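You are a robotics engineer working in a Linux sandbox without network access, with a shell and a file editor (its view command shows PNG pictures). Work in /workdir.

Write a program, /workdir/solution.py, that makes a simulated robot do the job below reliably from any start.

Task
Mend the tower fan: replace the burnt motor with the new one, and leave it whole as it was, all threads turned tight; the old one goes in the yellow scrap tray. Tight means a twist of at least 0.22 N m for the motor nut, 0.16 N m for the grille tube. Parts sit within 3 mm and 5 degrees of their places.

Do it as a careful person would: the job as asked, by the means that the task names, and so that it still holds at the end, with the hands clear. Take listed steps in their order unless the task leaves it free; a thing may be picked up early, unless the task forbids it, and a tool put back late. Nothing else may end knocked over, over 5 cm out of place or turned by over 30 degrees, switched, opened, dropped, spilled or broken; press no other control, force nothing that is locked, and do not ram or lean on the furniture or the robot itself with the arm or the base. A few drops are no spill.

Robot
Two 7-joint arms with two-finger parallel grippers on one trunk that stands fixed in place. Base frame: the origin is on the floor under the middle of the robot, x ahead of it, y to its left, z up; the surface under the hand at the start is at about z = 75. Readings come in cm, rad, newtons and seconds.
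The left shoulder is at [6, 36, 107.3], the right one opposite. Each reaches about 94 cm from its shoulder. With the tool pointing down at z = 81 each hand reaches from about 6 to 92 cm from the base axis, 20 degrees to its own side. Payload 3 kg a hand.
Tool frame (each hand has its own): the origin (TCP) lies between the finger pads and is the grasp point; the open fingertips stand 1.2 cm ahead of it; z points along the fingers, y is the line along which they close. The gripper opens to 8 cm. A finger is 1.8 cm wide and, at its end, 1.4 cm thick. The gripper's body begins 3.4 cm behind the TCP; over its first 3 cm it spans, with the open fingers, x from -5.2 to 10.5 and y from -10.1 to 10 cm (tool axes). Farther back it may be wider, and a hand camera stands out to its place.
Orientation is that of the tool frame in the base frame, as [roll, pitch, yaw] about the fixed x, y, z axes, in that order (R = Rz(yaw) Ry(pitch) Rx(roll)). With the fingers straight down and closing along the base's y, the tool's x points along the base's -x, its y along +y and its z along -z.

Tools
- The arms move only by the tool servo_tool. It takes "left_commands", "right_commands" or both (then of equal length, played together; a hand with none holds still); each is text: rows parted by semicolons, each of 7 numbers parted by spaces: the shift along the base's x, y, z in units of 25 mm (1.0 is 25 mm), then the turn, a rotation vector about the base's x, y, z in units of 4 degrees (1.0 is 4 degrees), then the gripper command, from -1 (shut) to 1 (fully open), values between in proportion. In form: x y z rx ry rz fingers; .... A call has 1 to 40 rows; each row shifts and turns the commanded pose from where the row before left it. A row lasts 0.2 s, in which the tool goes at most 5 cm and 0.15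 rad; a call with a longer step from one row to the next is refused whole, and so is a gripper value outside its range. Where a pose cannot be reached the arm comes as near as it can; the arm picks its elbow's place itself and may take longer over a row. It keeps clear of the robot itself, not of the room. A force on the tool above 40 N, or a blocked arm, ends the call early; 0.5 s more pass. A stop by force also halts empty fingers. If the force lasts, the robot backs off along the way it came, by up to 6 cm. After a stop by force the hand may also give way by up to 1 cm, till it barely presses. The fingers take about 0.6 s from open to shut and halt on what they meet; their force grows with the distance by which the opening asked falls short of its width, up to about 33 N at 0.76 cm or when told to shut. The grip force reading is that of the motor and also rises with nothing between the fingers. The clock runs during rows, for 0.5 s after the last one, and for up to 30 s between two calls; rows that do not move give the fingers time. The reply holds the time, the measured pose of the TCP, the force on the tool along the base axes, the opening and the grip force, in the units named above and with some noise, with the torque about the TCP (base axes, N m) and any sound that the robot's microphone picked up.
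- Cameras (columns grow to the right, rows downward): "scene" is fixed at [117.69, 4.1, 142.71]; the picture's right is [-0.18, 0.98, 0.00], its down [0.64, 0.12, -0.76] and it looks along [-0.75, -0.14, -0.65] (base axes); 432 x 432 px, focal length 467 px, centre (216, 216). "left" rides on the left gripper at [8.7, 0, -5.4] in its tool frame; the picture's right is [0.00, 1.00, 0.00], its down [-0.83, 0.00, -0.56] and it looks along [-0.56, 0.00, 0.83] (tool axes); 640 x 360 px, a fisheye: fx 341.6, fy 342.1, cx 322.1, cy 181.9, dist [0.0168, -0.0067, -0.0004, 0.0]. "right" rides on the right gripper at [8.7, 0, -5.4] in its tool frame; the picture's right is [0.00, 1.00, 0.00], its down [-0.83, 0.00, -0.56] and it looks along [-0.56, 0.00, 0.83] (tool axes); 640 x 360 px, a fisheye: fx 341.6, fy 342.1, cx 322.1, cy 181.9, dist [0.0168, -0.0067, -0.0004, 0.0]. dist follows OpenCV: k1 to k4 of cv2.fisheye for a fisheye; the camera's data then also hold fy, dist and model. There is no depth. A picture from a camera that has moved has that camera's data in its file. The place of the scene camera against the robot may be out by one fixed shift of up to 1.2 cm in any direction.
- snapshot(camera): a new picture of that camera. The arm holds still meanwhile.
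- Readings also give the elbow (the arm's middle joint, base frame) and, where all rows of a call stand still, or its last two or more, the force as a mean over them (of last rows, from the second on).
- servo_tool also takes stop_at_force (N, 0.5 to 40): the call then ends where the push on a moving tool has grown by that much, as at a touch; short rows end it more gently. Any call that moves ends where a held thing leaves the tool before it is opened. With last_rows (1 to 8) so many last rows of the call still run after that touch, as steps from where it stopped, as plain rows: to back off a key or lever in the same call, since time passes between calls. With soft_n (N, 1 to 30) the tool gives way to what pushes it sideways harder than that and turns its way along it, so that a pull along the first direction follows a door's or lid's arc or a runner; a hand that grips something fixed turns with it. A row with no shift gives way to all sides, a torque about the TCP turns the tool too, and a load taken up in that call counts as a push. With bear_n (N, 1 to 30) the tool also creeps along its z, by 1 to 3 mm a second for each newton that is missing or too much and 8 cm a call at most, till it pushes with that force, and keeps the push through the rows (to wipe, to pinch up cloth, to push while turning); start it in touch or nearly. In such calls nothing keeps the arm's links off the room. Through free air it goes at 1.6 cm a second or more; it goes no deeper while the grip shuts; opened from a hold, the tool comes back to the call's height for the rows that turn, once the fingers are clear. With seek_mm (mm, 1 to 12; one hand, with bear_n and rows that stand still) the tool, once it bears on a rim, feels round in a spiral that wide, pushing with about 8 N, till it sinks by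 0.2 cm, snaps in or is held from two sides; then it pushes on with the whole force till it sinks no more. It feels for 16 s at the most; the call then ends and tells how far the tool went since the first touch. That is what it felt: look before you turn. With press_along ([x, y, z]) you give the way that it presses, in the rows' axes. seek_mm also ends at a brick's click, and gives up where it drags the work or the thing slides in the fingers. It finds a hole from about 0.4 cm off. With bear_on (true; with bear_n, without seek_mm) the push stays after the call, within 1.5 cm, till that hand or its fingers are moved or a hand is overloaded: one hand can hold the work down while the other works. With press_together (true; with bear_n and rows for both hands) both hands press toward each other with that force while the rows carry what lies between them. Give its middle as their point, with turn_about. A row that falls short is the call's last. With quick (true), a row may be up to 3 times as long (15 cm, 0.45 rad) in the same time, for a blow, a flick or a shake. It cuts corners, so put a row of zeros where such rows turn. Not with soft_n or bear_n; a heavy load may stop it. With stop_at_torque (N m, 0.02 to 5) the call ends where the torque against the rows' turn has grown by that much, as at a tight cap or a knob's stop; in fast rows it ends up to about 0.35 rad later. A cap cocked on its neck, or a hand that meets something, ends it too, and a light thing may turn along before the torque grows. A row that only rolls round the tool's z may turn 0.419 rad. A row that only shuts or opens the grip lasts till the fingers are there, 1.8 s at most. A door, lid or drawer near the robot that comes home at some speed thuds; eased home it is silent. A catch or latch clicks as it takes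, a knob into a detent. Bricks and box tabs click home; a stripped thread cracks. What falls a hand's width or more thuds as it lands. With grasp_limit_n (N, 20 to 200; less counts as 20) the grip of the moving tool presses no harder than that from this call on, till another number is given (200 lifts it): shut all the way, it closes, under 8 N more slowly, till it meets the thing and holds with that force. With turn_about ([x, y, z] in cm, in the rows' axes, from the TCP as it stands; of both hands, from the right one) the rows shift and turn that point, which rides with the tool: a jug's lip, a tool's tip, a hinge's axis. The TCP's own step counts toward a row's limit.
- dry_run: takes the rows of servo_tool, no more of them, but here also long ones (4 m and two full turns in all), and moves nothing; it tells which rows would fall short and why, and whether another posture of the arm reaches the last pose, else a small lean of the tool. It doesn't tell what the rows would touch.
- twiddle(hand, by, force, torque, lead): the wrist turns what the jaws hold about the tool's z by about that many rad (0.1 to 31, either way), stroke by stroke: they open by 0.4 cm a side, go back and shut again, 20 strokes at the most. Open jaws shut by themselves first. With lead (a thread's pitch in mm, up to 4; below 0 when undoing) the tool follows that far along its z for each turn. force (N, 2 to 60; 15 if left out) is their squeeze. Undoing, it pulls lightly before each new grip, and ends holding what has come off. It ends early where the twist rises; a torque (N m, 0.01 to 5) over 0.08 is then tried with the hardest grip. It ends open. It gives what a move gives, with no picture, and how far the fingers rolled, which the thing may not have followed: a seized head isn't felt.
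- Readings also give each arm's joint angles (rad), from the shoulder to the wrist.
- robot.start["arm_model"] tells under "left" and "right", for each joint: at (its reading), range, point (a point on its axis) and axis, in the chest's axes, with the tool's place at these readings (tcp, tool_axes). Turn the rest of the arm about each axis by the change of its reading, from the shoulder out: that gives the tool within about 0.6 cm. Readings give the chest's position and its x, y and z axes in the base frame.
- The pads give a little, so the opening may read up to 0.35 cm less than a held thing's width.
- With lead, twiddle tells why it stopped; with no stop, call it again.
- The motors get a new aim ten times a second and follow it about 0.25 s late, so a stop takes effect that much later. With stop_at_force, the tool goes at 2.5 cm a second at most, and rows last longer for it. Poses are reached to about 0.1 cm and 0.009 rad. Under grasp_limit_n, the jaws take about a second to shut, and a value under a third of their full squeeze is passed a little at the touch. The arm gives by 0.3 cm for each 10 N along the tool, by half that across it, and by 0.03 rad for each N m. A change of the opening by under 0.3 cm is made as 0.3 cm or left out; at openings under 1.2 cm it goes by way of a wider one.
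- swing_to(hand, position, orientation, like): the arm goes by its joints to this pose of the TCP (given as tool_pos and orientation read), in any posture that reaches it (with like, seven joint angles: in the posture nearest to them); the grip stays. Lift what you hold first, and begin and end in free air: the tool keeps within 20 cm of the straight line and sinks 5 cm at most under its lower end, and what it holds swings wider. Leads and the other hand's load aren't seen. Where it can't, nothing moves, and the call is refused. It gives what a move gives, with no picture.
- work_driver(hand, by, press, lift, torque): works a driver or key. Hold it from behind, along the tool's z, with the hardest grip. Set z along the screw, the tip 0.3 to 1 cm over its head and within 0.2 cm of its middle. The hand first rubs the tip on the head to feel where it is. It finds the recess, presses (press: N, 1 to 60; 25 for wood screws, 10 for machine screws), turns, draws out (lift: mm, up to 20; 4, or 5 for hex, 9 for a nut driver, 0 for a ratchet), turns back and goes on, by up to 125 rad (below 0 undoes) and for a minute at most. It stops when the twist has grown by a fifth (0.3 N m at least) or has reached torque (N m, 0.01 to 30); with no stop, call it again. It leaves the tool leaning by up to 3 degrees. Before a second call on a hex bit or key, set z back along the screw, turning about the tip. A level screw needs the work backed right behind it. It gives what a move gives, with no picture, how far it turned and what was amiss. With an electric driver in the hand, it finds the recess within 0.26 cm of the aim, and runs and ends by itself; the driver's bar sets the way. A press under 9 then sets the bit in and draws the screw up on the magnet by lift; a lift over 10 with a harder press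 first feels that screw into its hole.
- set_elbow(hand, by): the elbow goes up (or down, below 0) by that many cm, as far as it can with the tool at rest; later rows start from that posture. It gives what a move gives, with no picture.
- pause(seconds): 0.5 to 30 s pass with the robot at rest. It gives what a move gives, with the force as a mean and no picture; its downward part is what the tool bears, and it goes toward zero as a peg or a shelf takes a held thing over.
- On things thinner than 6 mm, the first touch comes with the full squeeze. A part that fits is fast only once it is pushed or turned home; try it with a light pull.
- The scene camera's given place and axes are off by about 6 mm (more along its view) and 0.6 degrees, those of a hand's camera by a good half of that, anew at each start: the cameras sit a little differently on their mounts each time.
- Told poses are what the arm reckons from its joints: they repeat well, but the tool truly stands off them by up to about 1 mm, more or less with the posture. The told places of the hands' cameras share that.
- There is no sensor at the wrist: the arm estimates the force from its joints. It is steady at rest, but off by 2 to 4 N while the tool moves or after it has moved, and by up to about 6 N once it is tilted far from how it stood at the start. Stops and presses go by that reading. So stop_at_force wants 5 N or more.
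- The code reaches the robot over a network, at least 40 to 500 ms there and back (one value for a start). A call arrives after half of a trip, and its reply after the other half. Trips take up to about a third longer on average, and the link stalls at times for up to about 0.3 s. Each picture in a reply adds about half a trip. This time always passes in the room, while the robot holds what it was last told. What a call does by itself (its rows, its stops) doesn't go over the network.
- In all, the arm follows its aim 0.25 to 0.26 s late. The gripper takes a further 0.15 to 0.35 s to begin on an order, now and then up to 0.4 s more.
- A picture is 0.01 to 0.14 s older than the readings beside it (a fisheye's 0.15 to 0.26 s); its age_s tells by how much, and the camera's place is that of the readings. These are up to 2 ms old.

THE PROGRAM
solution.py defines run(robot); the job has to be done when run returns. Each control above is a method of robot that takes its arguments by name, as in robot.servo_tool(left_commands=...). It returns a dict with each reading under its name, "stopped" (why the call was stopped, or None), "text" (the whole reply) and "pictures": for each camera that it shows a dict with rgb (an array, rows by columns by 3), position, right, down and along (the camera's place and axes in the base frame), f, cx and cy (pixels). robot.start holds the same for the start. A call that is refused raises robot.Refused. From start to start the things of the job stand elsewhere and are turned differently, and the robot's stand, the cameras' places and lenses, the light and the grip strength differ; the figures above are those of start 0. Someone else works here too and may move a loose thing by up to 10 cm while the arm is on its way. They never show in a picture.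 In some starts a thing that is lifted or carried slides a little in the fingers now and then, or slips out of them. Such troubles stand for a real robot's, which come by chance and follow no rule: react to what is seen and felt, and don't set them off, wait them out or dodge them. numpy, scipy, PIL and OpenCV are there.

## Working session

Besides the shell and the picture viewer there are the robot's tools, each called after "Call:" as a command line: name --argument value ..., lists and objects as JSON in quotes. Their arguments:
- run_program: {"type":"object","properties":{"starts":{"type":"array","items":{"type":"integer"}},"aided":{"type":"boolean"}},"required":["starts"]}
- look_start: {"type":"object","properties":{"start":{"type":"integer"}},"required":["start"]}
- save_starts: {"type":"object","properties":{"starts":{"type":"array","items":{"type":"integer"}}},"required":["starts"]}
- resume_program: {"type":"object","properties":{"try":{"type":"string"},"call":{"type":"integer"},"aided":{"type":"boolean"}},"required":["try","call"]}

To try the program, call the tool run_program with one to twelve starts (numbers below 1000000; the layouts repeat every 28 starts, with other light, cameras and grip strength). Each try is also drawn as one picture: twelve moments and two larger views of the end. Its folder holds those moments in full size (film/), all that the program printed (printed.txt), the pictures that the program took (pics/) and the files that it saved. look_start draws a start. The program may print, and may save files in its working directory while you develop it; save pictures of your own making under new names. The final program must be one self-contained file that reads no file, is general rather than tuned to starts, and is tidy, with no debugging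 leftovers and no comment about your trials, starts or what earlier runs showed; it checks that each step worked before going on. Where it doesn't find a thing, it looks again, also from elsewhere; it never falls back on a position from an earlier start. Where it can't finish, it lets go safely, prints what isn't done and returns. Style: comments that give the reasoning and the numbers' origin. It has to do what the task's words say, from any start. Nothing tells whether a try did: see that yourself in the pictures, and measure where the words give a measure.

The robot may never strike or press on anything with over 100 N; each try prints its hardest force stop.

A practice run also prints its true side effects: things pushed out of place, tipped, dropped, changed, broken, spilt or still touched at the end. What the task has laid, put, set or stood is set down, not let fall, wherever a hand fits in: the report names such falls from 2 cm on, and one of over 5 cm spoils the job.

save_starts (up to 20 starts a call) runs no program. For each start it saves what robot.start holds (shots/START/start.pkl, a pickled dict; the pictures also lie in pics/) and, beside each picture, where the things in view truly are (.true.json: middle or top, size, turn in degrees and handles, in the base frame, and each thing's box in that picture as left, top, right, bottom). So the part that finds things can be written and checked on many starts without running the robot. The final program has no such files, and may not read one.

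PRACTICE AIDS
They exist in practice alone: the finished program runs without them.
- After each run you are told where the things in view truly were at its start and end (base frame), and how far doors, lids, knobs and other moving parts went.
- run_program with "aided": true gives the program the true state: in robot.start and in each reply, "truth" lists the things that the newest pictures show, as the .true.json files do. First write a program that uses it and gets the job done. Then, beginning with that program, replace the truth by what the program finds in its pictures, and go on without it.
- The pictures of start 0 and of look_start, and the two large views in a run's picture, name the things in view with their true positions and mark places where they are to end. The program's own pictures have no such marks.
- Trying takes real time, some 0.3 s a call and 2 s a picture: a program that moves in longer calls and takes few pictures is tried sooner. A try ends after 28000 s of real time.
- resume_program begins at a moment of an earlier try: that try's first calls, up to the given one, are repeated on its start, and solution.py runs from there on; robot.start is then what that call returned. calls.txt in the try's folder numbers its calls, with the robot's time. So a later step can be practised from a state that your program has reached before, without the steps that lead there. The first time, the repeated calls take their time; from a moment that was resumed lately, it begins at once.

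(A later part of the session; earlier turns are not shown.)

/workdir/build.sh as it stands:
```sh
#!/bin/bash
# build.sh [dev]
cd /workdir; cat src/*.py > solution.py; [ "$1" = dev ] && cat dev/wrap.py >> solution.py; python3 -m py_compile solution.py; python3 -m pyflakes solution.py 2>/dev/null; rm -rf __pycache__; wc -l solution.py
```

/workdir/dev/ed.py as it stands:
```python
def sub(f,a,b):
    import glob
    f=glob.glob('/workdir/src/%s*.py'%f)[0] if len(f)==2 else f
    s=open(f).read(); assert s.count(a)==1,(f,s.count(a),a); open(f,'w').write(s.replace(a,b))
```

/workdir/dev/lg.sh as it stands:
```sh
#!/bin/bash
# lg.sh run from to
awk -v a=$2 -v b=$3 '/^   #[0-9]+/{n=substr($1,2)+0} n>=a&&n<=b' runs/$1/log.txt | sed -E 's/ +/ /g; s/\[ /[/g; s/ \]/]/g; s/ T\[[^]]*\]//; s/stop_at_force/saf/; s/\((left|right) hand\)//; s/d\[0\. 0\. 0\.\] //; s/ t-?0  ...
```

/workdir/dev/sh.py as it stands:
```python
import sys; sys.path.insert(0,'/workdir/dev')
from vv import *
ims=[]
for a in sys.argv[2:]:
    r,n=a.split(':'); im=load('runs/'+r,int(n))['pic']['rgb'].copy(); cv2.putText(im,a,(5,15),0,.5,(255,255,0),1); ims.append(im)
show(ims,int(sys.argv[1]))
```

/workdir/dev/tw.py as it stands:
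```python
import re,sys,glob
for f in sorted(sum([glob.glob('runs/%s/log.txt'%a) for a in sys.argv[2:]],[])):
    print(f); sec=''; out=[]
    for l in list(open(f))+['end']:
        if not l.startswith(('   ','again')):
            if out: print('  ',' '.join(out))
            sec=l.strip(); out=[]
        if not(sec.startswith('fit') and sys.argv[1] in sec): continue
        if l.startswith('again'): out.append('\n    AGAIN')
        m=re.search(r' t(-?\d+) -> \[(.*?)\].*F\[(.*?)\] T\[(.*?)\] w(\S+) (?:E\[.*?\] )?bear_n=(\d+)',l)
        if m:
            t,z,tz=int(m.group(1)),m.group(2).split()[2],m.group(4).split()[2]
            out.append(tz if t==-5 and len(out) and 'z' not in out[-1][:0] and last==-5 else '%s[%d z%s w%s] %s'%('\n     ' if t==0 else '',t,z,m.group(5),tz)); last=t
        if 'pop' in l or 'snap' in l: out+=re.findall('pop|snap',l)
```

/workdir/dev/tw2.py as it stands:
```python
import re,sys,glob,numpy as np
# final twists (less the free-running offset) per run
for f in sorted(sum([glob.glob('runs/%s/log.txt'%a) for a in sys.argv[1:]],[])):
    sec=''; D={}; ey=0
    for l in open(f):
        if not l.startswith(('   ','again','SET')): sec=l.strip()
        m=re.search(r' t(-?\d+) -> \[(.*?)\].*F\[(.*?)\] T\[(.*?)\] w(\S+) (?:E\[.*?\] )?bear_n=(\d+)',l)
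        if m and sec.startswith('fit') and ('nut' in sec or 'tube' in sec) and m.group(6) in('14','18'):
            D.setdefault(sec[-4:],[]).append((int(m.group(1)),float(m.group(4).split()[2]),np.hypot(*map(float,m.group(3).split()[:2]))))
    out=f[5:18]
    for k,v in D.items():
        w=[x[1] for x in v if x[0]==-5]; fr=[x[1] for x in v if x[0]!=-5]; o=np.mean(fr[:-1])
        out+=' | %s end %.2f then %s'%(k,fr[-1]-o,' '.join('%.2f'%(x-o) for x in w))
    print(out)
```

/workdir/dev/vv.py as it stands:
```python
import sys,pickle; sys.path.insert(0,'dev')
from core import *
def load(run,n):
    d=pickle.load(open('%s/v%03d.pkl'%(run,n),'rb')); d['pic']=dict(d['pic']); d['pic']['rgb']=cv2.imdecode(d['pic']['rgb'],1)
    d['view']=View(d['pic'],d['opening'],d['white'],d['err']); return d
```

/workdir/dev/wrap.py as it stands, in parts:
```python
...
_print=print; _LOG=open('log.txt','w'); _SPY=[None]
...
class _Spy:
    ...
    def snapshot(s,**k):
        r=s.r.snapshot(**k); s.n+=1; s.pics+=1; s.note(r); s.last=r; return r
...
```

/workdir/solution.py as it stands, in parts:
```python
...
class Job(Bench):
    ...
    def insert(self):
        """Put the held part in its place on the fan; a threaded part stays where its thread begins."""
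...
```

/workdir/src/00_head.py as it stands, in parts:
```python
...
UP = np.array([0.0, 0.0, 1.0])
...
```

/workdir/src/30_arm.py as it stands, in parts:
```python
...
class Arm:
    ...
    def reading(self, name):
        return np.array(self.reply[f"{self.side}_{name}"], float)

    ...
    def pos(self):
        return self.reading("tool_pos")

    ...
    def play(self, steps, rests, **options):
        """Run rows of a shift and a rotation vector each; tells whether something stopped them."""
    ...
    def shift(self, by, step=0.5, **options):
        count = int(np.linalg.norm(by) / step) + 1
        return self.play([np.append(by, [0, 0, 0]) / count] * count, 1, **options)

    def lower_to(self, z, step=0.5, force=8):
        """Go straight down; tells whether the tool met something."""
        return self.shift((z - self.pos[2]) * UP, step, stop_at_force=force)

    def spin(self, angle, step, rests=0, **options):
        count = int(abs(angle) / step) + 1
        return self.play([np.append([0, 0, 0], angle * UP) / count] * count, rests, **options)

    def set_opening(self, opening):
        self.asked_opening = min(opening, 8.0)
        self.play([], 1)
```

```bash
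cd /workdir; python3 dev/tw2.py '046*'; python3 dev/tw.py nut 046_start145; python3 dev/tw.py tube 046_start145; dev/lg.sh 046_start149 44 66 170
```

```text
046_start144/ |  nut end 0.31 then 0.23 -0.17 0.03 0.46 0.51 0.58 | tube end 0.24 then 0.26 0.34
046_start145/ |  nut end 0.28 then 0.31 0.41 0.32 | tube end -0.08 then 0.04 -0.03 0.05 0.03 0.16 0.19 0.15 0.27 0.07 0.40 0.61
046_start146/ |  nut end 0.04 then 0.11 0.53 0.45 | tube end 0.26 then 0.49 0.55
046_start147/ |  nut end 0.27 then 0.20 0.07 0.09 0.49 0.38 0.35 | tube end 0.08 then 0.25 0.38 0.48
046_start148/ |  nut end 0.15 then 0.47 0.59 | tube end 0.16 then 0.50 0.74
046_start149/ |  nut end 0.20 then 0.33 0.05 0.49 0.61 | tube end 0.14 then 0.54 0.50
046_start150/ |  nut end 0.57 then 0.43 0.39 | tube end 0.47 then 0.55 0.28
046_start151/ |  nut end 0.21 then 0.33 0.36 0.46 | tube end 0.15 then 0.49 0.64
046_start152/ |  nut end 0.30 then 0.49 0.59 | tube end 0.14 then 0.28 0.32 0.53
046_start153/ |  nut end 0.51 then 0.45 0.24 | tube end 0.17 then 0.54 0.40
046_start156/ |  nut end 0.24 then 0.32 0.37 0.27 0.17 0.39 0.56 | tube end 0.29 then 0.46 0.50
046_start157/ |  nut end 0.29 then 0.62 0.48 | tube end 0.16 then 0.54 0.62
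runs/046_start145/log.txt
   
     [0 z81.1 w4.43] 0.22 [-229 z80.96 w4.43] 0.16 
     [0 z80.99 w4.39] 0.33 [-229 z80.83 w4.37] 0.34 
     [0 z80.85 w4.47] 0.3 [-229 z80.7 w4.47] 0.33 
     [0 z80.78 w4.39] 0.24 [-229 z80.61 w4.37] 0.12 
     [0 z80.54 w4.41] 0.22 [-184 z80.46 w4.41] 0.53 [-5 z80.45 w4.41] 0.56 0.66 0.57
runs/046_start145/log.txt
   
     [0 z90.23 w5.59] 0.26 [-191 z90.13 w5.59] 0.1 
     [0 z90.18 w5.65] 0.2 [-191 z89.97 w5.65] 0.17 
     [0 z89.87 w5.63] 0.2 [-191 z89.74 w5.63] 0.15 
     [0 z89.72 w5.65] 0.26 [-146 z89.6 w5.65] 0.25 [-5 z89.6 w5.65] 0.23 0.16 0.24 0.22 0.35 0.38 0.34 0.46 0.26 
     [0 z89.56 w5.63] 0.11 
     [0 z89.56 w5.63] 0.11 [-5 z89.54 w5.59] 0.59 0.8 
     [0 z91.36 w5.63] 0.03
 #44 99s(2) l n9 d[-0.01 -0.06 -3.75] -> [78.92 10.67 92.27] y-19.3 l-11.9 F[-0.7 -1.5 -1.2] w7.45 E[32 28 125] saf=8 
 #45 101s(4) l n1 -> [78.92 10.66 92.29] y-19.3 l-11.9 F[-0.8 -1.4 -1.2] w5.71 E[32 28 125] 
 #46 103s(6) l n7 d[0. 0. 1.6] -> [78.93 10.67 93.87] y-19.3 l-11.9 F[0.5 -1.6 -4.1] w5.71 E[32 28 125] saf=15 
 #47 look 
 held grille tube slide 0.00 best other e0.67 c0.75 nominal 
 #48 105s(4) l n14 d[0. 0. 13.] -> [78.94 10.64 98.39] y-19.3 l-12.0 F[-1.9 -0.5 -1.8] w4.73 E[31 28 127] stopped in row 5 : the held thing left the tool
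again: it slipped out of the fingers
 #49 106s(1) l n1 -> [78.95 10.63 98.39] y-19.3 l-12.0 F[-2.1 -0.2 -2.3] w0.00 E[31 28 127] 
 #50 107s(1) l n1 -> [78.95 10.62 98.38] y-19.3 l-12.0 F[-2. -0.2 -2.2] w7.41 E[31 28 127] 
 #51 110s(3) l n9 d[-9.41 3.28 7.62] -> [69.5 13.96 105.99] y-19.2 l-0.1 F[1.5 -0.9 -0.3] w7.41 E[25 30 133] 
 #52 look 
 sight base [78.93 10.56 75.] e0.94 c0.96 
 #53 111s(1) l n1 -> [69.51 13.96 105.98] y-19.2 l-0.1 F[1.5 -1. -0.2] w7.41 E[25 30 133] 
 #54 114s(2) l n10 d[9.42 -3.4 -9.98] -> [78.94 10.51 96.01] y-19.3 l-11.7 F[0.7 -0.9 1.9] w7.41 E[32 28 126] 
 #55 116s(2) l n6 d[-5.52 1.93 0.] -> [73.37 12.46 96.02] y-19.2 l-11.8 F[2.4 -3.5 1.8] w7.41 E[28 29 131] 
 #56 look 
 sight base [78.93 10.67 75.] e0.96 c0.98 
 sight grille tube [78.95 10.65 78.24] e0.94 c0.94 
 #57 118s(2) l n5 d[5.58 -1.81 -0.02] -> [79. 10.63 96.] y-19.2 l-12.2 F[-1.4 -2.8 0.2] w7.41 E[32 28 126] 
 #58 120s(3) l n9 d[-0.05 0.02 -3.78] -> [78.94 10.63 92.18] y-19.3 l-12.2 F[1. -0.4 1.5] w7.41 E[32 28 125] saf=8 
 #59 122s(4) l n1 -> [78.94 10.65 92.2] y-19.2 l-12.2 F[1.5 1. 1.9] w5.71 E[32 28 125] 
 #60 124s(7) l n7 d[0. 0. 1.6] -> [78.91 10.61 93.83] y-19.3 l-12.2 F[-1.2 -1.6 -2.1] w5.71 E[32 28 125] saf=15 
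 #61 look 
 held grille tube slide 0.00 best other e0.68 c0.76 nominal 
 #62 128s(10) l n14 d[0. 0. 13.] -> [78.91 10.67 106.87] y-19.2 l-12.2 F[-3.4 -1.5 -3.1] w5.71 E[30 28 128] 
 #63 look 
 held grille tube slide 0.00 best other e0.72 c0.77 nominal 
 #64 133s(14) l n20 d[-16.92 1.34 -16.31] t-4 -> [61.95 11.92 90.53] y-23.3 l-11.9 F[0. -3.2 1.9] w5.71 E[23 30 134] 
 #65 look 
 held grille tube slide 0.00 best other e0.71 c0.73 nominal 
 #66 135s(3) l n3 d[0. 0. -0.85] -> [61.94 11.92 89.71] y-23.3 l-11.9 F[-1. -2.6 1.4] w5.71 E[23 30 134] saf=8 
```

```bash
cd /workdir && cat probe.sh; ls dev; grep -n "t-5 " -A2 runs/046_start145/log.txt | sed -E 's/ +/ /g' | cut -c1-170 | head -8;  grep -n "t-5 " -A2 runs/046_start144/log.txt | sed -E 's/ +/ /g' | cut -c1-170 | tail -5
```

```text
#!/bin/bash
# probe.sh < harness   (src + dev wrap + harness that overrides _run)
cd /workdir; cat src/*.py dev/wrap.py - > solution.py; python3 -m py_compile solution.py; rm -rf __pycache__
bases.txt
bundle.py
cam1.pkl
col.py
col2.py
colall.py
colours.pkl
colrep.py
colstat.py
core.py
core0.py
crop.py
ed.py
heldset.py
inject.py
lg.sh
lyset.py
off.py
old_shape.py
sh.py
solution_028_dev.py
src_029
src_036
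t1.py
t10.py
t11.py
t12.py
t13.py
t14.py
t15.py
t16.py
t17.py
t18.py
t19.py
t2.py
t20.out
t20.py
t21.py
t3.py
t4.py
t5.py
t6.py
t7.py
t8.py
t9.py
tw.py
tw2.py
vv.py
wrap.py
349: #276 515s(3) l n5 d[0. 0. 0.] t-5 -> [78.33 14.7 80.45] y-109.4 l-0.1 F[-4.5 2.2 18.1] T[0.04 0.06 0.56] w4.41 E[ 37 32 117] bear_n=18 
350: #277 516s(3) l n5 d[0. 0. 0.] t-5 -> [78.31 14.65 80.39] y-113.9 l0.1 F[-2. -0.9 18.3] T[0.13 0.19 0.66] w4.43 E[ 37 32 117] bear_n=18 
351: #278 518s(3) l n5 d[0. 0. 0.] t-5 -> [78.3 14.63 80.35] y-119.2 l-0.2 F[-2.3 -0.7 18.3] T[0.16 0.27 0.57] w4.45 E[ 37 32 117] bear_n=18 
352- #279 520s(3) l n1 d[0. 0. 0.] t0 -> [78.29 14.63 80.34] y-119.2 l-0.2 F[ 1.2 -1.3 0.9] T[0.13 0.22 0.24] w6.15 E[ 37 32 117] 
353- #280 522s(1) l n8 d[0. 0. 6.23] t0 -> [78.18 14.7 85.48] y-120.1 l-0.2 F[ 1.3 -0.4 -0.6] T[0. 0.09 0.02] w6.15 E[ 36 32 120] 
--
442: #349 650s(7) l n5 d[0. 0. 0.] t-5 -> [78.57 14.82 89.6 ] y-72.5 l-0.2 F[-3.3 5. 18. ] T[ 0.12 -0.02 0.23] w5.65 E[ 35 31 122] bear_n=18 
443: #350 651s(6) l n5 d[0. 0. 0.] t-5 -> [78.6 14.82 89.59] y-77.5 l-0.2 F[-2.3 6.1 18.4] T[-0.15 -0.02 0.16] w5.65 E[ 35 31 121] bear_n=18 
--
415: #327 604s(6) l n5 d[0. 0. 0.] t-5 -> [73.39 17.55 89.5 ] y-70.7 l-0.2 F[ 0. -3.3 16.4] T[0.03 0.35 0.33] w5.61 E[ 32 33 127] bear_n=18 
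416: #328 606s(6) l n5 d[0. 0. 0.] t-5 -> [73.36 17.68 89.5 ] y-75.3 l-0.2 F[-3.6 -2. 17.6] T[0.16 0.31 0.41] w5.61 E[ 32 33 127] bear_n=18 
417- #329 607s(5) l n1 d[0. 0. 0.] t0 -> [73.42 17.71 89.5 ] y-75.2 l-0.3 F[3. 0.2 0.5] T[ 0.13 0. -0.01] w7.41 E[ 32 33 127] 
418- #330 608s(2) l n2 d[0. 0. 1.67] t-0 -> [73.37 17.75 90.05] y-76.3 l0.2 F[ 1.3 0.8 -0.7] T[0.07 0.17 0.01] w7.41 E[ 32 34 127] 
```

```bash
cd /workdir && ./probe.sh <<'E'
def _run(robot):
    side=max(('left','right'),key=lambda s:robot.start[s+'_tool_pos'][0])
    class A(Arm):
        def __init__(s,robot,side):
            s.robot,s.side,s.reply=robot,side,robot.start; s.asked_opening=s.opening; s.sag=0; s.sounds=[]
    a=A(robot,side); tube=a.pos[2]>85
    def yaws():
        r=robot.snapshot(camera=side); return {t['name'][-9:]:t['yaw'] for t in r['truth'] if t['name'] in('tower fan base','motor nut','grille tube')}
    a.spin(-10,5); _print('start',yaws())
    for n in (4,7,10,13,16,20):
        a.set_opening(0); a.play([],6,bear_n=n); z=a.reading('ft_torque')[2]; T=[]
        for i in range(6):
            a.spin(5,4,3,bear_n=n); T.append(a.reading('ft_torque')[2])
        f=a.reading('ft_force')[2]
        a.set_opening(7.4 if tube else 6.2); a.play([],3); o=a.reading('ft_torque')[2]
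        _print('press',n,'Fz',f,'before %.2f'%z,np.round(T,2),'open %.2f'%o,yaws())
E
```

```text
(no output)
```

Call:
resume_program --try "046_start145" --call 279 --aided true

```text
start 145: the program ran to its end; ended at 616 s after 68 calls; force stops 0; side effects: tf base is still touched; picture: runs/047_start145/film.png
truly, at the start (base frame, cm): tower fan base middle [77.6, 14.5, 77.0], turned -130.0 degrees; new motor middle [68.7, 3.0, 77.4], turned 144.0 degrees; blower drum middle [77.6, 14.5, 86.5], turned -130.0 degrees; grille tube middle [77.6, 14.5, 84.2], turned -130.0 degrees; top cap middle [77.6, 14.5, 91.5], turned -130.0 degrees; yellow scrap tray top [78.2, -18.7, 75.4], turned 116.0 degrees
truly, at the end (base frame, cm): tower fan base middle [79.0, 14.6, 77.0], turned 36.0 degrees; new motor middle [79.0, 14.6, 80.0], turned -69.0 degrees; blower drum middle [65.8, 26.0, 80.1], turned -96.0 degrees; motor nut middle [79.0, 14.6, 79.6], turned -126.0 degrees; grille tube middle [77.9, 31.9, 81.6], turned -35.0 degrees; top cap middle [77.8, 31.9, 88.9], turned -33.0 degrees; burnt motor middle [79.2, -19.0, 77.8], turned -135.0 degrees; yellow scrap tray top [78.2, -18.7, 75.4], turned 116.0 degrees; tower fan leaflet middle [108.0, 0.1, 88.3], turned -91.0 degrees; yellow scrap tray middle [78.2, -18.7, 76.7], turned 116.0 degrees
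start {' fan base': -108.0, 'motor nut': 58.0, 'ille tube': -35.0}
press 4 Fz 0.9 before 0.11 [ 0.2   0.15  0.18  0.02 -0.06  0.17] open 0.12 {' fan base': -79.0, 'motor nut': 88.0, 'ille tube': -35.0}
press 7 Fz 6.1 before 0.29 [ 0.03 -0.06  0.01 -0.06 -0.02 -0.01] open 0.13 {' fan base': -50.0, 'motor nut': 118.0, 'ille tube': -35.0}
press 10 Fz 9.4 before 0.11 [-0.03  0.07 -0.03 -0.1  -0.14 -0.18] open 0.16 {' fan base': -22.0, 'motor nut': 147.0, 'ille tube': -35.0}
press 13 Fz 13.3 before 0.13 [-0.13 -0.29 -0.27 -0.2  -0.29 -0.23] open 0.16 {' fan base': 5.0, 'motor nut': 175.0, 'ille tube': -35.0}
press 16 Fz 15.4 before 0.03 [-0.07 -0.32 -0.16 -0.32 -0.36 -0.25] open 0.21 {' fan base': 30.0, 'motor nut': -156.0, 'ille tube': -35.0}
press 20 Fz 20.7 before 0.07 [ 0.03 -0.06  0.01 -0.05  0.02 -0.01] open 0.18 {' fan base': 36.0, 'motor nut': -126.0, 'ille tube': -35.0}
[68] REAL 240 s, cpu 2 s, calls 68, pics 7
```

Call:
resume_program --try "046_start144" --call 329 --aided true

```text
start 144: the program ran to its end; ended at 708 s after 68 calls; force stops 0; side effects: tf cap is still touched; picture: runs/048_start144/film.png
truly, at the start (base frame, cm): tower fan base middle [73.5, 18.3, 77.0], turned -117.0 degrees; new motor middle [65.1, 27.5, 77.4], turned 106.0 degrees; blower drum middle [73.5, 18.3, 86.5], turned -117.0 degrees; grille tube middle [73.5, 18.3, 84.2], turned -117.0 degrees; top cap middle [73.5, 18.3, 91.5], turned -117.0 degrees; yellow scrap tray top [66.0, -9.6, 75.4], turned -107.0 degrees; yellow scrap tray middle [66.0, -9.6, 76.7], turned -107.0 degrees; tower fan leaflet middle [97.9, 6.9, 88.3], turned -131.0 degrees
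truly, at the end (base frame, cm): tower fan base middle [73.4, 17.6, 77.0], turned -121.0 degrees; blower drum middle [73.3, 17.6, 86.5], turned -113.0 degrees; grille tube middle [73.4, 17.6, 84.4], turned -173.0 degrees; top cap middle [73.4, 17.6, 91.6], turned -175.0 degrees; burnt motor middle [65.7, -9.4, 77.8], turned -138.0 degrees; yellow scrap tray top [66.0, -9.6, 75.4], turned -107.0 degrees; tower fan leaflet middle [97.9, 6.9, 88.3], turned -131.0 degrees; yellow scrap tray middle [66.0, -9.6, 76.7], turned -107.0 degrees
start {' fan base': -136.0, 'ille tube': 7.0}
press 4 Fz 2.9 before 0.21 [ 0.11 -0.03 -0.21 -0.16 -0.03 -0.12] open -0.02 {' fan base': -127.0, 'ille tube': 37.0}
press 7 Fz 7.6 before -0.02 [-0.05  0.   -0.12 -0.23 -0.22 -0.1 ] open -0.08 {' fan base': -126.0, 'ille tube': 67.0}
press 10 Fz 9.7 before -0.10 [0.11 0.13 0.08 0.07 0.13 0.03] open 0.12 {' fan base': -126.0, 'ille tube': 97.0}
press 13 Fz 14.1 before 0.15 [ 0.11  0.12 -0.01  0.06  0.07  0.12] open 0.16 {' fan base': -125.0, 'ille tube': 127.0}
press 16 Fz 16.8 before 0.14 [0.09 0.04 0.24 0.06 0.19 0.24] open 0.33 {' fan base': -123.0, 'ille tube': 157.0}
press 20 Fz 20.3 before 0.28 [ 0.02  0.02 -0.02  0.13  0.13  0.14] open 0.15 {' fan base': -121.0, 'ille tube': -173.0}
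[68] REAL 419 s, cpu 2 s, calls 68, pics 7
```

```bash
cd /workdir && python3 - <<'E'
import sys; sys.path.insert(0,'dev')
from ed import sub
sub('60','''WIND_UP = 45
''','''WIND_UP = 45
AMPLE_TWIST = 0.38                          # N m: about midway between the task's marks and that slip
''')
sub('60','''        Single readings scatter by 0.1 N m, so it takes a mean that is well over the mark.  A stop by
        torque is of no use here: it ends the push, and the wound-up pads then spin the base.
''','''        Single readings scatter by 0.1 N m, so a mean of three must be ample; at the stroke's end a mean of six
        may be less.  A stop by torque is of no use here: it ends the push, and the wound-up pads then spin the base.
''')
sub('60','np.mean(twists[-3:]) > part.twist + 0.12','np.mean(twists[-3:]) > AMPLE_TWIST')
sub('60','np.mean(twists[-6:]) > part.twist + 0.04','np.mean(twists[-6:]) > part.twist + 0.1')
E
./build.sh; awk 'length>120{print FILENAME": "FNR": "length}' solution.py; ./build.sh dev
```

```text
1845 solution.py
1922 solution.py
```

Call:
run_program --starts '[158,159,161,163,164,165,166,167,168,169,170,171]'

```text
start 158: the program ran to its end; ended at 319 s after 147 calls; force stops 0; side effects: tf nut on the floor; picture: runs/049_start158/film.png
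truly, at the start (base frame, cm): tower fan base middle [73.7, 17.0, 77.0], turned -120.0 degrees; new motor middle [64.3, 3.9, 77.4], turned -88.0 degrees; blower drum middle [73.7, 17.0, 86.5], turned -120.0 degrees; grille tube middle [73.7, 17.0, 84.2], turned -120.0 degrees; top cap middle [73.7, 17.0, 91.5], turned -120.0 degrees; yellow scrap tray top [78.7, -1.5, 75.4], turned -119.0 degrees; yellow scrap tray middle [78.7, -1.5, 76.7], turned -119.0 degrees
truly, at the end (base frame, cm): tower fan base middle [73.9, 17.2, 77.0], turned -100.0 degrees; new motor middle [64.3, 3.9, 77.4], turned -88.0 degrees; motor sleeve middle [73.9, 17.2, 80.1], turned -99.0 degrees; blower drum middle [62.0, 27.9, 80.1], turned -108.0 degrees; motor nut middle [20.3, 50.0, 2.3], turned -136.0 degrees; grille tube middle [76.0, 33.9, 81.6], turned 53.0 degrees; top cap middle [76.0, 33.9, 88.9], turned 53.0 degrees; burnt motor middle [73.8, 17.2, 80.0], turned -100.0 degrees; yellow scrap tray top [78.7, -1.5, 75.4], turned -119.0 degrees
[146] Not done: taking off the motor nut, and all that follows it (Unfinished('the motor nut is nowhere to be seen')).
[147] REAL 637 s, cpu 43 s, calls 147, pics 31

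start 159: the program ran to its end; ended at 743 s after 359 calls; force stops 0; side effects: none; picture: runs/049_start159/film.png
truly, at the start (base frame, cm): tower fan base middle [70.1, 6.5, 77.0], turned -76.0 degrees; new motor middle [68.8, -5.5, 77.4], turned 50.0 degrees; blower drum middle [70.1, 6.5, 86.5], turned -76.0 degrees; grille tube middle [70.1, 6.5, 84.2], turned -76.0 degrees; top cap middle [70.1, 6.5, 91.5], turned -76.0 degrees; yellow scrap tray top [75.8, -18.3, 75.4], turned -73.0 degrees; yellow scrap tray middle [75.8, -18.3, 76.7], turned -73.0 degrees
truly, at the end (base frame, cm): tower fan base middle [70.6, 6.5, 77.0], turned -79.0 degrees; blower drum middle [70.6, 6.5, 86.5], turned -75.0 degrees; grille tube middle [70.6, 6.5, 84.2], turned 46.0 degrees; top cap middle [70.6, 6.5, 91.5], turned 45.0 degrees; burnt motor middle [75.8, -18.2, 77.8], turned -47.0 degrees; yellow scrap tray top [75.8, -18.3, 75.4], turned -73.0 degrees
[358] The fan is mended.
[359] REAL 1452 s, cpu 22 s, calls 359, pics 68

start 161: the program ran to its end; ended at 666 s after 365 calls; force stops 0; side effects: none; picture: runs/049_start161/film.png
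truly, at the start (base frame, cm): tower fan base middle [75.6, 5.7, 77.0], turned -139.0 degrees; new motor middle [62.8, -11.2, 77.4], turned 63.0 degrees; blower drum middle [75.6, 5.7, 86.5], turned -139.0 degrees; grille tube middle [75.6, 5.7, 84.2], turned -139.0 degrees; top cap middle [75.6, 5.7, 91.5], turned -139.0 degrees; yellow scrap tray top [74.4, -15.1, 75.4], turned -88.0 degrees
truly, at the end (base frame, cm): tower fan base middle [75.8, 4.9, 77.0], turned -158.0 degrees; blower drum middle [75.7, 4.9, 86.5], turned -152.0 degrees; grille tube middle [75.8, 4.9, 84.2], turned -50.0 degrees; top cap middle [75.8, 4.9, 91.5], turned -50.0 degrees; burnt motor middle [74.4, -15.7, 77.8], turned 125.0 degrees; yellow scrap tray top [74.4, -15.1, 75.4], turned -88.0 degrees
[364] The fan is mended.
[365] REAL 1288 s, cpu 21 s, calls 365, pics 68

start 163: the program ran to its end; ended at 747 s after 385 calls; force stops 0; side effects: none; picture: runs/049_start163/film.png
truly, at the start (base frame, cm): tower fan base middle [76.4, 15.3, 77.0], turned -30.0 degrees; new motor middle [88.9, 8.4, 77.4], turned -36.0 degrees; blower drum middle [76.4, 15.3, 86.5], turned -30.0 degrees; grille tube middle [76.4, 15.3, 84.2], turned -30.0 degrees; top cap middle [76.4, 15.3, 91.5], turned -30.0 degrees; yellow scrap tray top [82.8, -8.6, 75.4], turned -82.0 degrees
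truly, at the end (base frame, cm): tower fan base middle [77.5, 16.4, 77.0], turned -29.0 degrees; blower drum middle [77.5, 16.5, 86.5], turned -24.0 degrees; grille tube middle [77.5, 16.4, 84.2], turned 119.0 degrees; top cap middle [77.5, 16.4, 91.5], turned 119.0 degrees; burnt motor middle [82.9, -8.0, 77.8], turned -38.0 degrees; yellow scrap tray top [82.8, -8.6, 75.4], turned -82.0 degrees
[305] again: the blower drum has been moved
[384] The fan is mended.
[385] REAL 1429 s, cpu 28 s, calls 385, pics 73

start 164: the program ran to its end; ended at 702 s after 349 calls; force stops 0; side effects: none; picture: runs/049_start164/film.png
truly, at the start (base frame, cm): tower fan base middle [78.9, 27.6, 77.0], turned -159.0 degrees; new motor middle [65.8, 7.2, 77.4], turned 14.0 degrees; blower drum middle [78.8, 27.6, 86.5], turned -159.0 degrees; grille tube middle [78.9, 27.6, 84.2], turned -159.0 degrees; top cap middle [78.9, 27.6, 91.5], turned -159.0 degrees; yellow scrap tray top [75.7, -9.1, 75.4], turned -111.0 degrees
truly, at the end (base frame, cm): tower fan base middle [78.9, 27.9, 77.0], turned -171.0 degrees; blower drum middle [78.9, 27.9, 86.5], turned -166.0 degrees; grille tube middle [78.9, 27.9, 84.2], turned -7.0 degrees; top cap middle [78.9, 27.9, 91.5], turned -7.0 degrees; burnt motor middle [73.9, -9.0, 77.8], turned -170.0 degrees; yellow scrap tray top [75.7, -9.1, 75.4], turned -111.0 degrees
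[348] The fan is mended.
[349] REAL 1371 s, cpu 19 s, calls 349, pics 63

start 165: the program ran to its end; ended at 761 s after 341 calls; force stops 0; side effects: none; picture: runs/049_start165/film.png
truly, at the start (base frame, cm): tower fan base middle [70.6, 11.0, 77.0], turned -162.0 degrees; new motor middle [55.8, 8.1, 77.4], turned 84.0 degrees; blower drum middle [70.6, 11.0, 86.5], turned -162.0 degrees; grille tube middle [70.6, 11.0, 84.2], turned -162.0 degrees; top cap middle [70.6, 11.0, 91.5], turned -162.0 degrees; yellow scrap tray top [60.8, -11.0, 75.4], turned -144.0 degrees; yellow scrap tray middle [60.8, -11.0, 76.7], turned -144.0 degrees
truly, at the end (base frame, cm): tower fan base middle [70.1, 10.4, 77.0], turned 174.0 degrees; blower drum middle [70.1, 10.4, 86.5], turned -178.0 degrees; grille tube middle [70.1, 10.4, 84.2], turned -115.0 degrees; top cap middle [70.1, 10.4, 91.5], turned -116.0 degrees; burnt motor middle [60.7, -11.2, 77.8], turned -179.0 degrees; yellow scrap tray top [60.8, -11.0, 75.4], turned -144.0 degrees
[340] The fan is mended.
[341] REAL 1518 s, cpu 19 s, calls 341, pics 60

start 166: the program ran to its end; ended at 674 s after 354 calls; force stops 0; side effects: none; picture: runs/049_start166/film.png
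truly, at the start (base frame, cm): tower fan base middle [73.2, 24.9, 77.0], turned -33.0 degrees; new motor middle [84.0, 16.1, 77.4], turned 167.0 degrees; blower drum middle [73.2, 24.9, 86.5], turned -33.0 degrees; grille tube middle [73.2, 24.9, 84.2], turned -33.0 degrees; top cap middle [73.2, 24.9, 91.5], turned -33.0 degrees; yellow scrap tray top [76.8, -1.5, 75.4], turned -114.0 degrees
truly, at the end (base frame, cm): tower fan base middle [73.2, 24.0, 77.0], turned -55.0 degrees; blower drum middle [73.1, 24.0, 86.5], turned -42.0 degrees; grille tube middle [73.2, 24.0, 84.2], turned 101.0 degrees; top cap middle [73.2, 24.0, 91.5], turned 101.0 degrees; burnt motor middle [74.7, -0.5, 77.8], turned -52.0 degrees; yellow scrap tray top [76.8, -1.5, 75.4], turned -114.0 degrees
[353] The fan is mended.
[354] REAL 1392 s, cpu 20 s, calls 354, pics 63

start 167: the program ran to its end; ended at 617 s after 333 calls; force stops 0; side effects: none; picture: runs/049_start167/film.png
truly, at the start (base frame, cm): tower fan base middle [73.2, 9.6, 77.0], turned -147.0 degrees; new motor middle [63.5, 23.6, 77.4], turned 55.0 degrees; blower drum middle [73.2, 9.6, 86.5], turned -147.0 degrees; grille tube middle [73.2, 9.6, 84.2], turned -147.0 degrees; top cap middle [73.2, 9.6, 91.5], turned -147.0 degrees; yellow scrap tray top [54.9, -4.7, 75.4], turned -151.0 degrees; tower fan leaflet middle [88.1, -4.7, 88.3], turned -135.0 degrees; yellow scrap tray middle [54.9, -4.7, 76.7], turned -151.0 degrees
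truly, at the end (base frame, cm): tower fan base middle [74.3, 9.7, 77.0], turned -148.0 degrees; blower drum middle [74.3, 9.7, 86.5], turned -146.0 degrees; grille tube middle [74.3, 9.7, 84.2], turned 5.0 degrees; top cap middle [74.3, 9.7, 91.5], turned 4.0 degrees; burnt motor middle [55.6, -4.3, 77.8], turned -153.0 degrees; yellow scrap tray top [54.9, -4.7, 75.4], turned -151.0 degrees
[332] The fan is mended.
[333] REAL 1232 s, cpu 19 s, calls 333, pics 60

start 168: the program ran to its end; ended at 694 s after 339 calls; force stops 0; side effects: none; picture: runs/049_start168/film.png
truly, at the start (base frame, cm): tower fan base middle [74.4, -12.4, 77.0], turned 161.0 degrees; new motor middle [50.3, 11.0, 77.4], turned 161.0 degrees; blower drum middle [74.4, -12.4, 86.5], turned 161.0 degrees; grille tube middle [74.4, -12.4, 84.2], turned 161.0 degrees; top cap middle [74.4, -12.4, 91.5], turned 161.0 degrees; yellow scrap tray top [45.3, -7.2, 75.4], turned -153.0 degrees; tower fan leaflet middle [61.6, -33.7, 88.3], turned 174.0 degrees; yellow scrap tray middle [45.3, -7.2, 76.7], turned -153.0 degrees
truly, at the end (base frame, cm): tower fan base middle [74.3, -11.8, 77.0], turned 156.0 degrees; new motor middle [74.3, -11.8, 80.0], turned 108.0 degrees; blower drum middle [74.3, -11.8, 86.5], turned 158.0 degrees; grille tube middle [74.3, -11.8, 84.2], turned -11.0 degrees; top cap middle [74.3, -11.8, 91.5], turned -11.0 degrees; burnt motor middle [45.3, -7.0, 77.8], turned -117.0 degrees; yellow scrap tray top [45.3, -7.2, 75.4], turned -153.0 degrees; tower fan leaflet middle [61.6, -33.7, 88.3], turned 174.0 degrees; yellow scrap tray middle [45.3, -7.2, 76.7], turned -153.0 degrees
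[338] The fan is mended.
[339] REAL 1359 s, cpu 23 s, calls 339, pics 62

start 169: the program ran to its end; ended at 694 s after 340 calls; force stops 0; side effects: none; picture: runs/049_start169/film.png
truly, at the start (base frame, cm): tower fan base middle [74.3, 4.8, 77.0], turned -137.0 degrees; new motor middle [68.3, 20.1, 77.4], turned -168.0 degrees; blower drum middle [74.3, 4.8, 86.5], turned -137.0 degrees; grille tube middle [74.3, 4.8, 84.2], turned -137.0 degrees; top cap middle [74.3, 4.8, 91.5], turned -137.0 degrees; yellow scrap tray top [54.6, 0.3, 75.4], turned -122.0 degrees; yellow scrap tray middle [54.6, 0.3, 76.7], turned -122.0 degrees
truly, at the end (base frame, cm): tower fan base middle [74.9, 4.6, 77.0], turned -142.0 degrees; blower drum middle [74.9, 4.6, 86.5], turned -141.0 degrees; grille tube middle [74.9, 4.6, 84.2], turned -13.0 degrees; top cap middle [74.9, 4.6, 91.5], turned -18.0 degrees; burnt motor middle [54.7, -0.1, 77.8], turned -145.0 degrees; yellow scrap tray top [54.6, 0.3, 75.4], turned -122.0 degrees
[339] The fan is mended.
[340] REAL 1350 s, cpu 18 s, calls 340, pics 61

start 170: the program ran to its end; ended at 710 s after 374 calls; force stops 0; side effects: none; picture: runs/049_start170/film.png
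truly, at the start (base frame, cm): tower fan base middle [73.9, 12.1, 77.0], turned -81.0 degrees; new motor middle [64.0, 0.3, 77.4], turned 99.0 degrees; blower drum middle [73.9, 12.1, 86.5], turned -81.0 degrees; grille tube middle [73.9, 12.1, 84.2], turned -81.0 degrees; top cap middle [73.9, 12.1, 91.5], turned -81.0 degrees; yellow scrap tray top [80.3, -10.0, 75.4], turned -64.0 degrees
truly, at the end (base frame, cm): tower fan base middle [74.8, 12.5, 77.0], turned -70.0 degrees; blower drum middle [74.8, 12.4, 86.5], turned -66.0 degrees; grille tube middle [74.8, 12.5, 84.2], turned 68.0 degrees; top cap middle [74.8, 12.5, 91.5], turned 68.0 degrees; burnt motor middle [79.0, -10.1, 77.8], turned -17.0 degrees; yellow scrap tray top [80.3, -10.0, 75.4], turned -64.0 degrees
[118] again: it slipped out of the fingers
[373] The fan is mended.
[374] REAL 1355 s, cpu 22 s, calls 374, pics 71

start 171: the program ran to its end; ended at 712 s after 345 calls; force stops 0; side effects: none; picture: runs/049_start171/film.png
truly, at the start (base frame, cm): tower fan base middle [77.0, 13.6, 77.0], turned -151.0 degrees; new motor middle [63.4, 12.8, 77.4], turned 68.0 degrees; blower drum middle [77.0, 13.6, 86.5], turned -151.0 degrees; grille tube middle [77.0, 13.6, 84.2], turned -151.0 degrees; top cap middle [77.0, 13.6, 91.5], turned -151.0 degrees; yellow scrap tray top [59.5, -8.2, 75.4], turned -170.0 degrees; yellow scrap tray middle [59.5, -8.2, 76.7], turned -170.0 degrees
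truly, at the end (base frame, cm): tower fan base middle [76.6, 14.4, 77.0], turned -161.0 degrees; blower drum middle [76.6, 14.5, 86.5], turned -152.0 degrees; grille tube middle [76.6, 14.4, 84.2], turned -26.0 degrees; top cap middle [76.6, 14.5, 91.5], turned -27.0 degrees; burnt motor middle [58.9, -8.5, 77.8], turned 163.0 degrees; yellow scrap tray top [59.5, -8.2, 75.4], turned -170.0 degrees
[159] again: the new motor has been moved
[344] The fan is mended.
[345] REAL 1442 s, cpu 20 s, calls 345, pics 60
```

```bash
cd /workdir; python3 dev/tw2.py '049*'; dev/lg.sh 049_start158 106 126 190
```

```text
049_start158/
049_start159/ |  nut end 0.40 then 0.52 0.45 | tube end 0.18 then 0.67 0.45
049_start161/ |  nut end 0.29 then 0.22 0.50 0.65 | tube end 0.08 then 0.21 0.29 0.51 0.64
049_start163/ |  nut end 0.34 then 0.40 0.46 | tube end 0.14 then 0.48 0.66
049_start164/ |  nut end 0.42 then 0.58 0.64 | tube end 0.21 then 0.59 0.82
049_start165/ |  nut end 0.33 then 0.23 0.58 0.59 | tube end 0.15 then 0.23 0.22 0.61 0.79
049_start166/ |  nut end 0.19 then 0.27 0.42 0.42 0.45 | tube end 0.36 then 0.72 0.62
049_start167/ |  nut end 0.26 then 0.44 0.57 | tube end 0.32 then 0.45 0.68
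049_start168/ |  nut end 0.24 then 0.04 0.06 0.52 0.76 | tube end 0.29 then 0.63 0.54
049_start169/ |  nut end 0.37 then 0.16 0.19 0.54 0.39 0.38 | tube end 0.24 then 0.44 0.38 0.38
049_start170/ |  nut end 0.34 then 0.33 0.56 | tube end 0.28 then 0.68 0.71
049_start171/ |  nut end 0.10 then 0.24 0.22 0.31 0.17 0.45 0.31 0.52 | tube end 0.36 then 0.48 0.58
 #106 210s(9) l n12 t216 -> [74.05 17.7 81.24] y79.7 l-0.1 F[-4.9 9.5 11.6] w4.32 E[32 24 123] bear_n=10 
 #107 212s(5) l n1 -> [74.06 17.71 81.24] y79.7 l-0.1 F[-1. 0.7 0.4] w6.12 E[32 24 123] 
 #108 214s(2) l n7 d[0. 0. 4.81] -> [73.96 17.18 85.46] y79.7 l-0.1 F[-0.3 0.2 -1.] w6.12 E[31 25 125] 
 #109 look 
 sight base [73.93 17.23 75.] e0.88 c0.97 
 sight motor nut [73.95 17.21 78.6] e0.81 c0.72 
 #110 215s(1) l n1 -> [73.96 17.18 85.45] y79.7 l-0.1 F[-0.3 0.2 -1.] w6.12 E[31 25 125] 
 #111 220s(4) l n19 d[-0.03 0.05 -0.05] t-95 -> [73.98 17.26 85.5] y-15.5 l0.2 F[-0.9 -0.6 0.2] w6.12 E[32 29 125] 
 #112 look 
 sight base [73.92 17.28 75.] e0.94 c0.99 
 sight motor nut [73.88 17.26 78.64] e0.80 c0.89 
 #113 221s(1) l n3 d[-0.1 0. -0.1] -> [73.88 17.26 85.37] y-15.5 l0.2 F[-0.2 0. -0.1] w6.12 E[32 29 125] 
 #114 224s(3) l n10 d[0. 0. -4.23] -> [73.89 17.26 81.08] y-15.5 l-0.2 F[-0.6 0.4 2.6] w6.12 E[34 29 123] saf=8 
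 #115 225s(3) l n1 -> [73.89 17.24 81.1] y-15.5 l-0.2 F[-0.8 0.5 2.] w4.38 E[34 29 123] 
 #116 227s(4) l n7 d[0. 0. 1.6] -> [73.83 17.25 82.73] y-15.5 l-0.2 F[-0.9 0. -1.2] w4.38 E[33 29 124] saf=15 
 #117 look 
 held motor nut slide 0.00 best other e0.41 c0.96 nominal 
 #118 229s(4) l n6 d[0. 0. 4.] -> [73.84 17.23 86.74] y-15.5 l-0.2 F[-0.6 0.9 -0.7] w4.38 E[32 29 126] 
 #119 look 
 held motor nut slide 0.00 best other e0.47 c0.99 nominal 
 #120 233s(7) l n13 d[-11.83 -3.24 -7.68] t-21 -> [62.05 14.02 79.05] y-36.3 l-0.0 F[-0.8 -0.6 1.] w4.38 E[30 28 129] 
 #121 look 
 held motor nut slide 0.00 best other e0.44 c0.95 nominal 
 #122 234s(2) l n3 d[0. 0. -0.88] -> [62.07 14.03 78.19] y-36.3 l0.0 F[-0.3 -0.6 1.6] w4.38 E[30 28 128] saf=8 
 #123 237s(5) l n13 d[0. 0. -1.42] -> [62.05 13.99 77.49] y-36.3 l-0.0 F[-0.2 -0.6 0.3] w4.38 E[30 28 128] saf=5 stopped in row 10 : FORCE
 #124 238s(2) l n1 -> [62.05 13.99 77.48] y-36.3 l-0.0 F[-0.3 -0.7 0.2] w6.18 E[30 28 128] 
 #125 240s(2) l n6 d[0. 0. 3.79] -> [62.03 14.03 81.26] y-36.3 l-0.0 F[-0.9 -0.2 -1.1] w6.18 E[29 29 130] 
 #126 look 
 sight motor nut None e0.18 c0.92 FAILED
```

View /workdir/runs/049_start158/film.png

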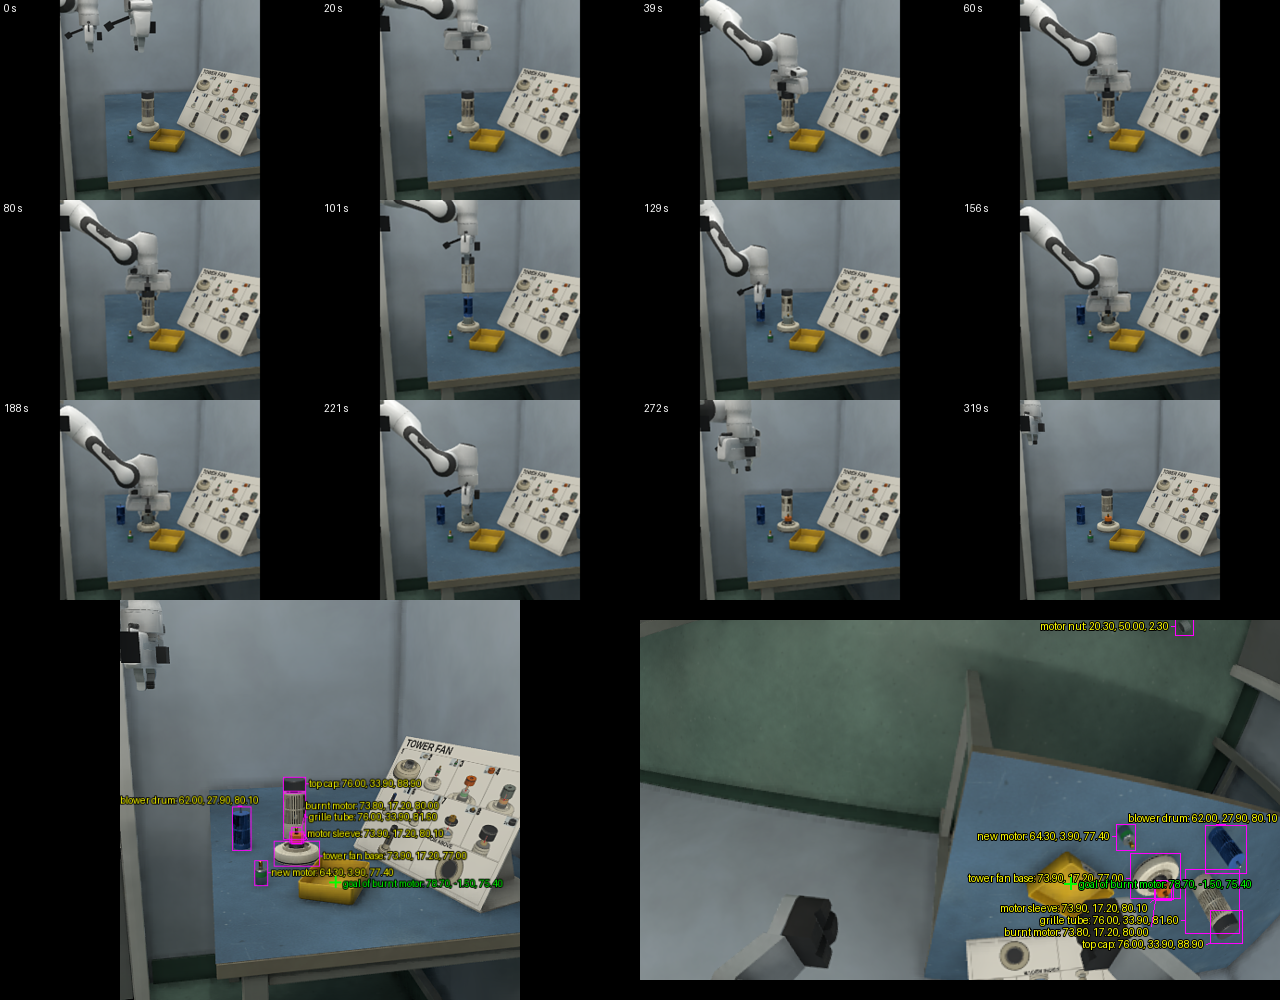

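```bash
cd /workdir && dev/lg.sh 049_start158 126 134 190; python3 dev/sh.py 2 049_start158:119 049_start158:121 049_start158:126 049_start158:128
```

```text
 #126 look 
 sight motor nut None e0.18 c0.92 FAILED
 #127 244s(6) l n15 d[-9.3 3.62 24.74] t15 -> [52.74 17.63 105.93] y-21.7 l0.1 F[-1.2 -0.1 -0.1] w6.18 E[10 34 140] 
 #128 look 
 sight base [74.04 17.3 75.] e1.00 c0.97 
 #129 253s(10) l n18 d[5.57 -2.17 0.07] t90 -> [58.33 15.46 105.98] y69.0 l-0.2 F[-2.2 0. -0.2] w6.18 E[15 33 138] heard: thud, thud
 #130 look 
 sight base [74. 17.32 75.] e0.98 c0.95 
 #131 265s(10) l n34 d[-0.02 0. 0.02] t-180 -> [58.33 15.42 105.98] y-111.4 l-0.0 F[-0.6 0.7 -0.2] w6.18 E[16 33 138] 
 #132 look 
 sight base [74.01 17.28 75.] e1.00 c0.92 
 perched motor nut None nothing
 #133 272s(6) l n15 d[-4.16 -17.24 0.02] t73 -> [54.19 -1.77 106.] y-38.4 l0.0 F[0.4 1.2 -0.5] w6.18 E[18 28 137] 
 #134 look 
 sight base [74.08 17.38 75.] e1.00 c0.97 
```

View /workdir/v/a.png

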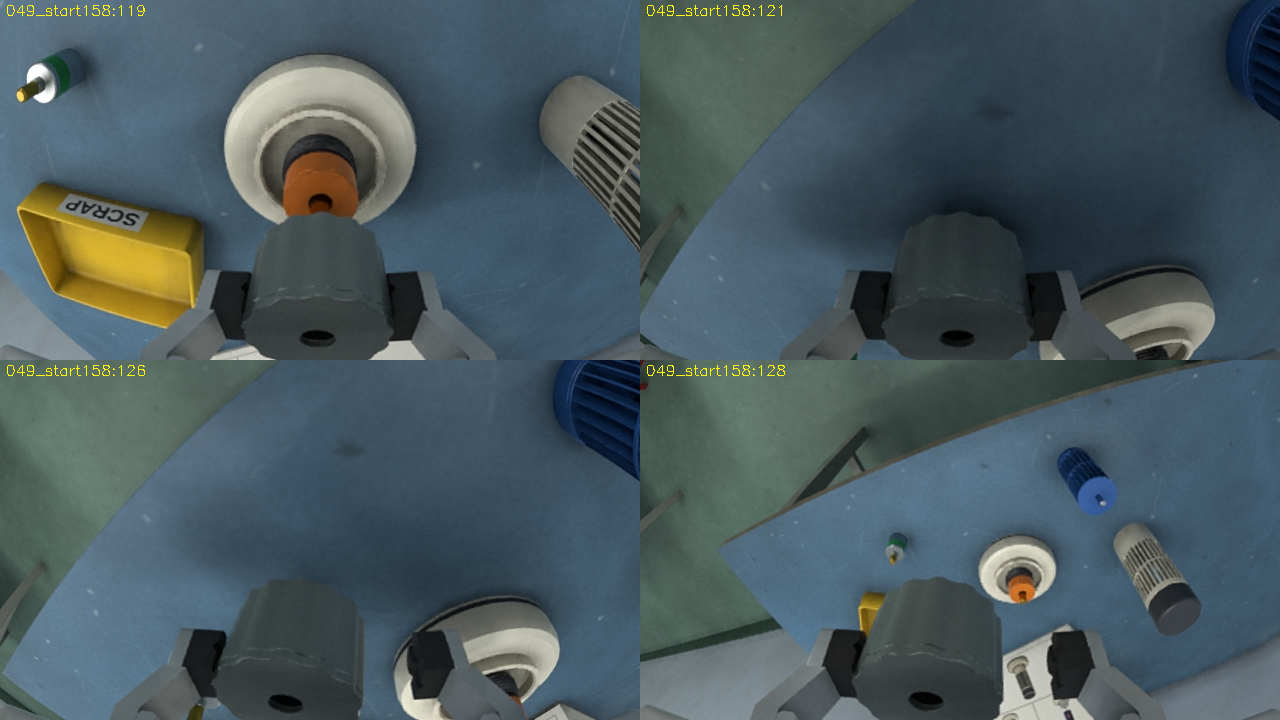

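```bash
cd /workdir && ./probe.sh <<'E'
def _run(robot):
    side='left'
    class A(Arm):
        def __init__(s,robot,side):
            s.robot,s.side,s.reply=robot,side,robot.start; s.asked_opening=s.opening; s.sag=0; s.sounds=[]
    a=A(robot,side); a.asked_opening=6.17
    def nut(tag):
        r=robot.snapshot(camera=side); _print(tag,'hand',a.pos,'w',a.opening,[(t['centre'],t['tilt']) for t in r['truth'] if t['name']=='motor nut'])
    nut('start')
    for i in range(3):
        a.set_opening(0); nut('shut')
        a.lower_to(78.2); a.lower_to(76.8,0.12,5); nut('down')
        a.set_opening(6.17); nut('open')
        a.shift(3.8*UP,1); nut('up')
        if i<2:
            a.set_opening(0); w=a.opening; a.set_opening(6.17)
            if w<0.15: break
E
```

```text
(no output)
```

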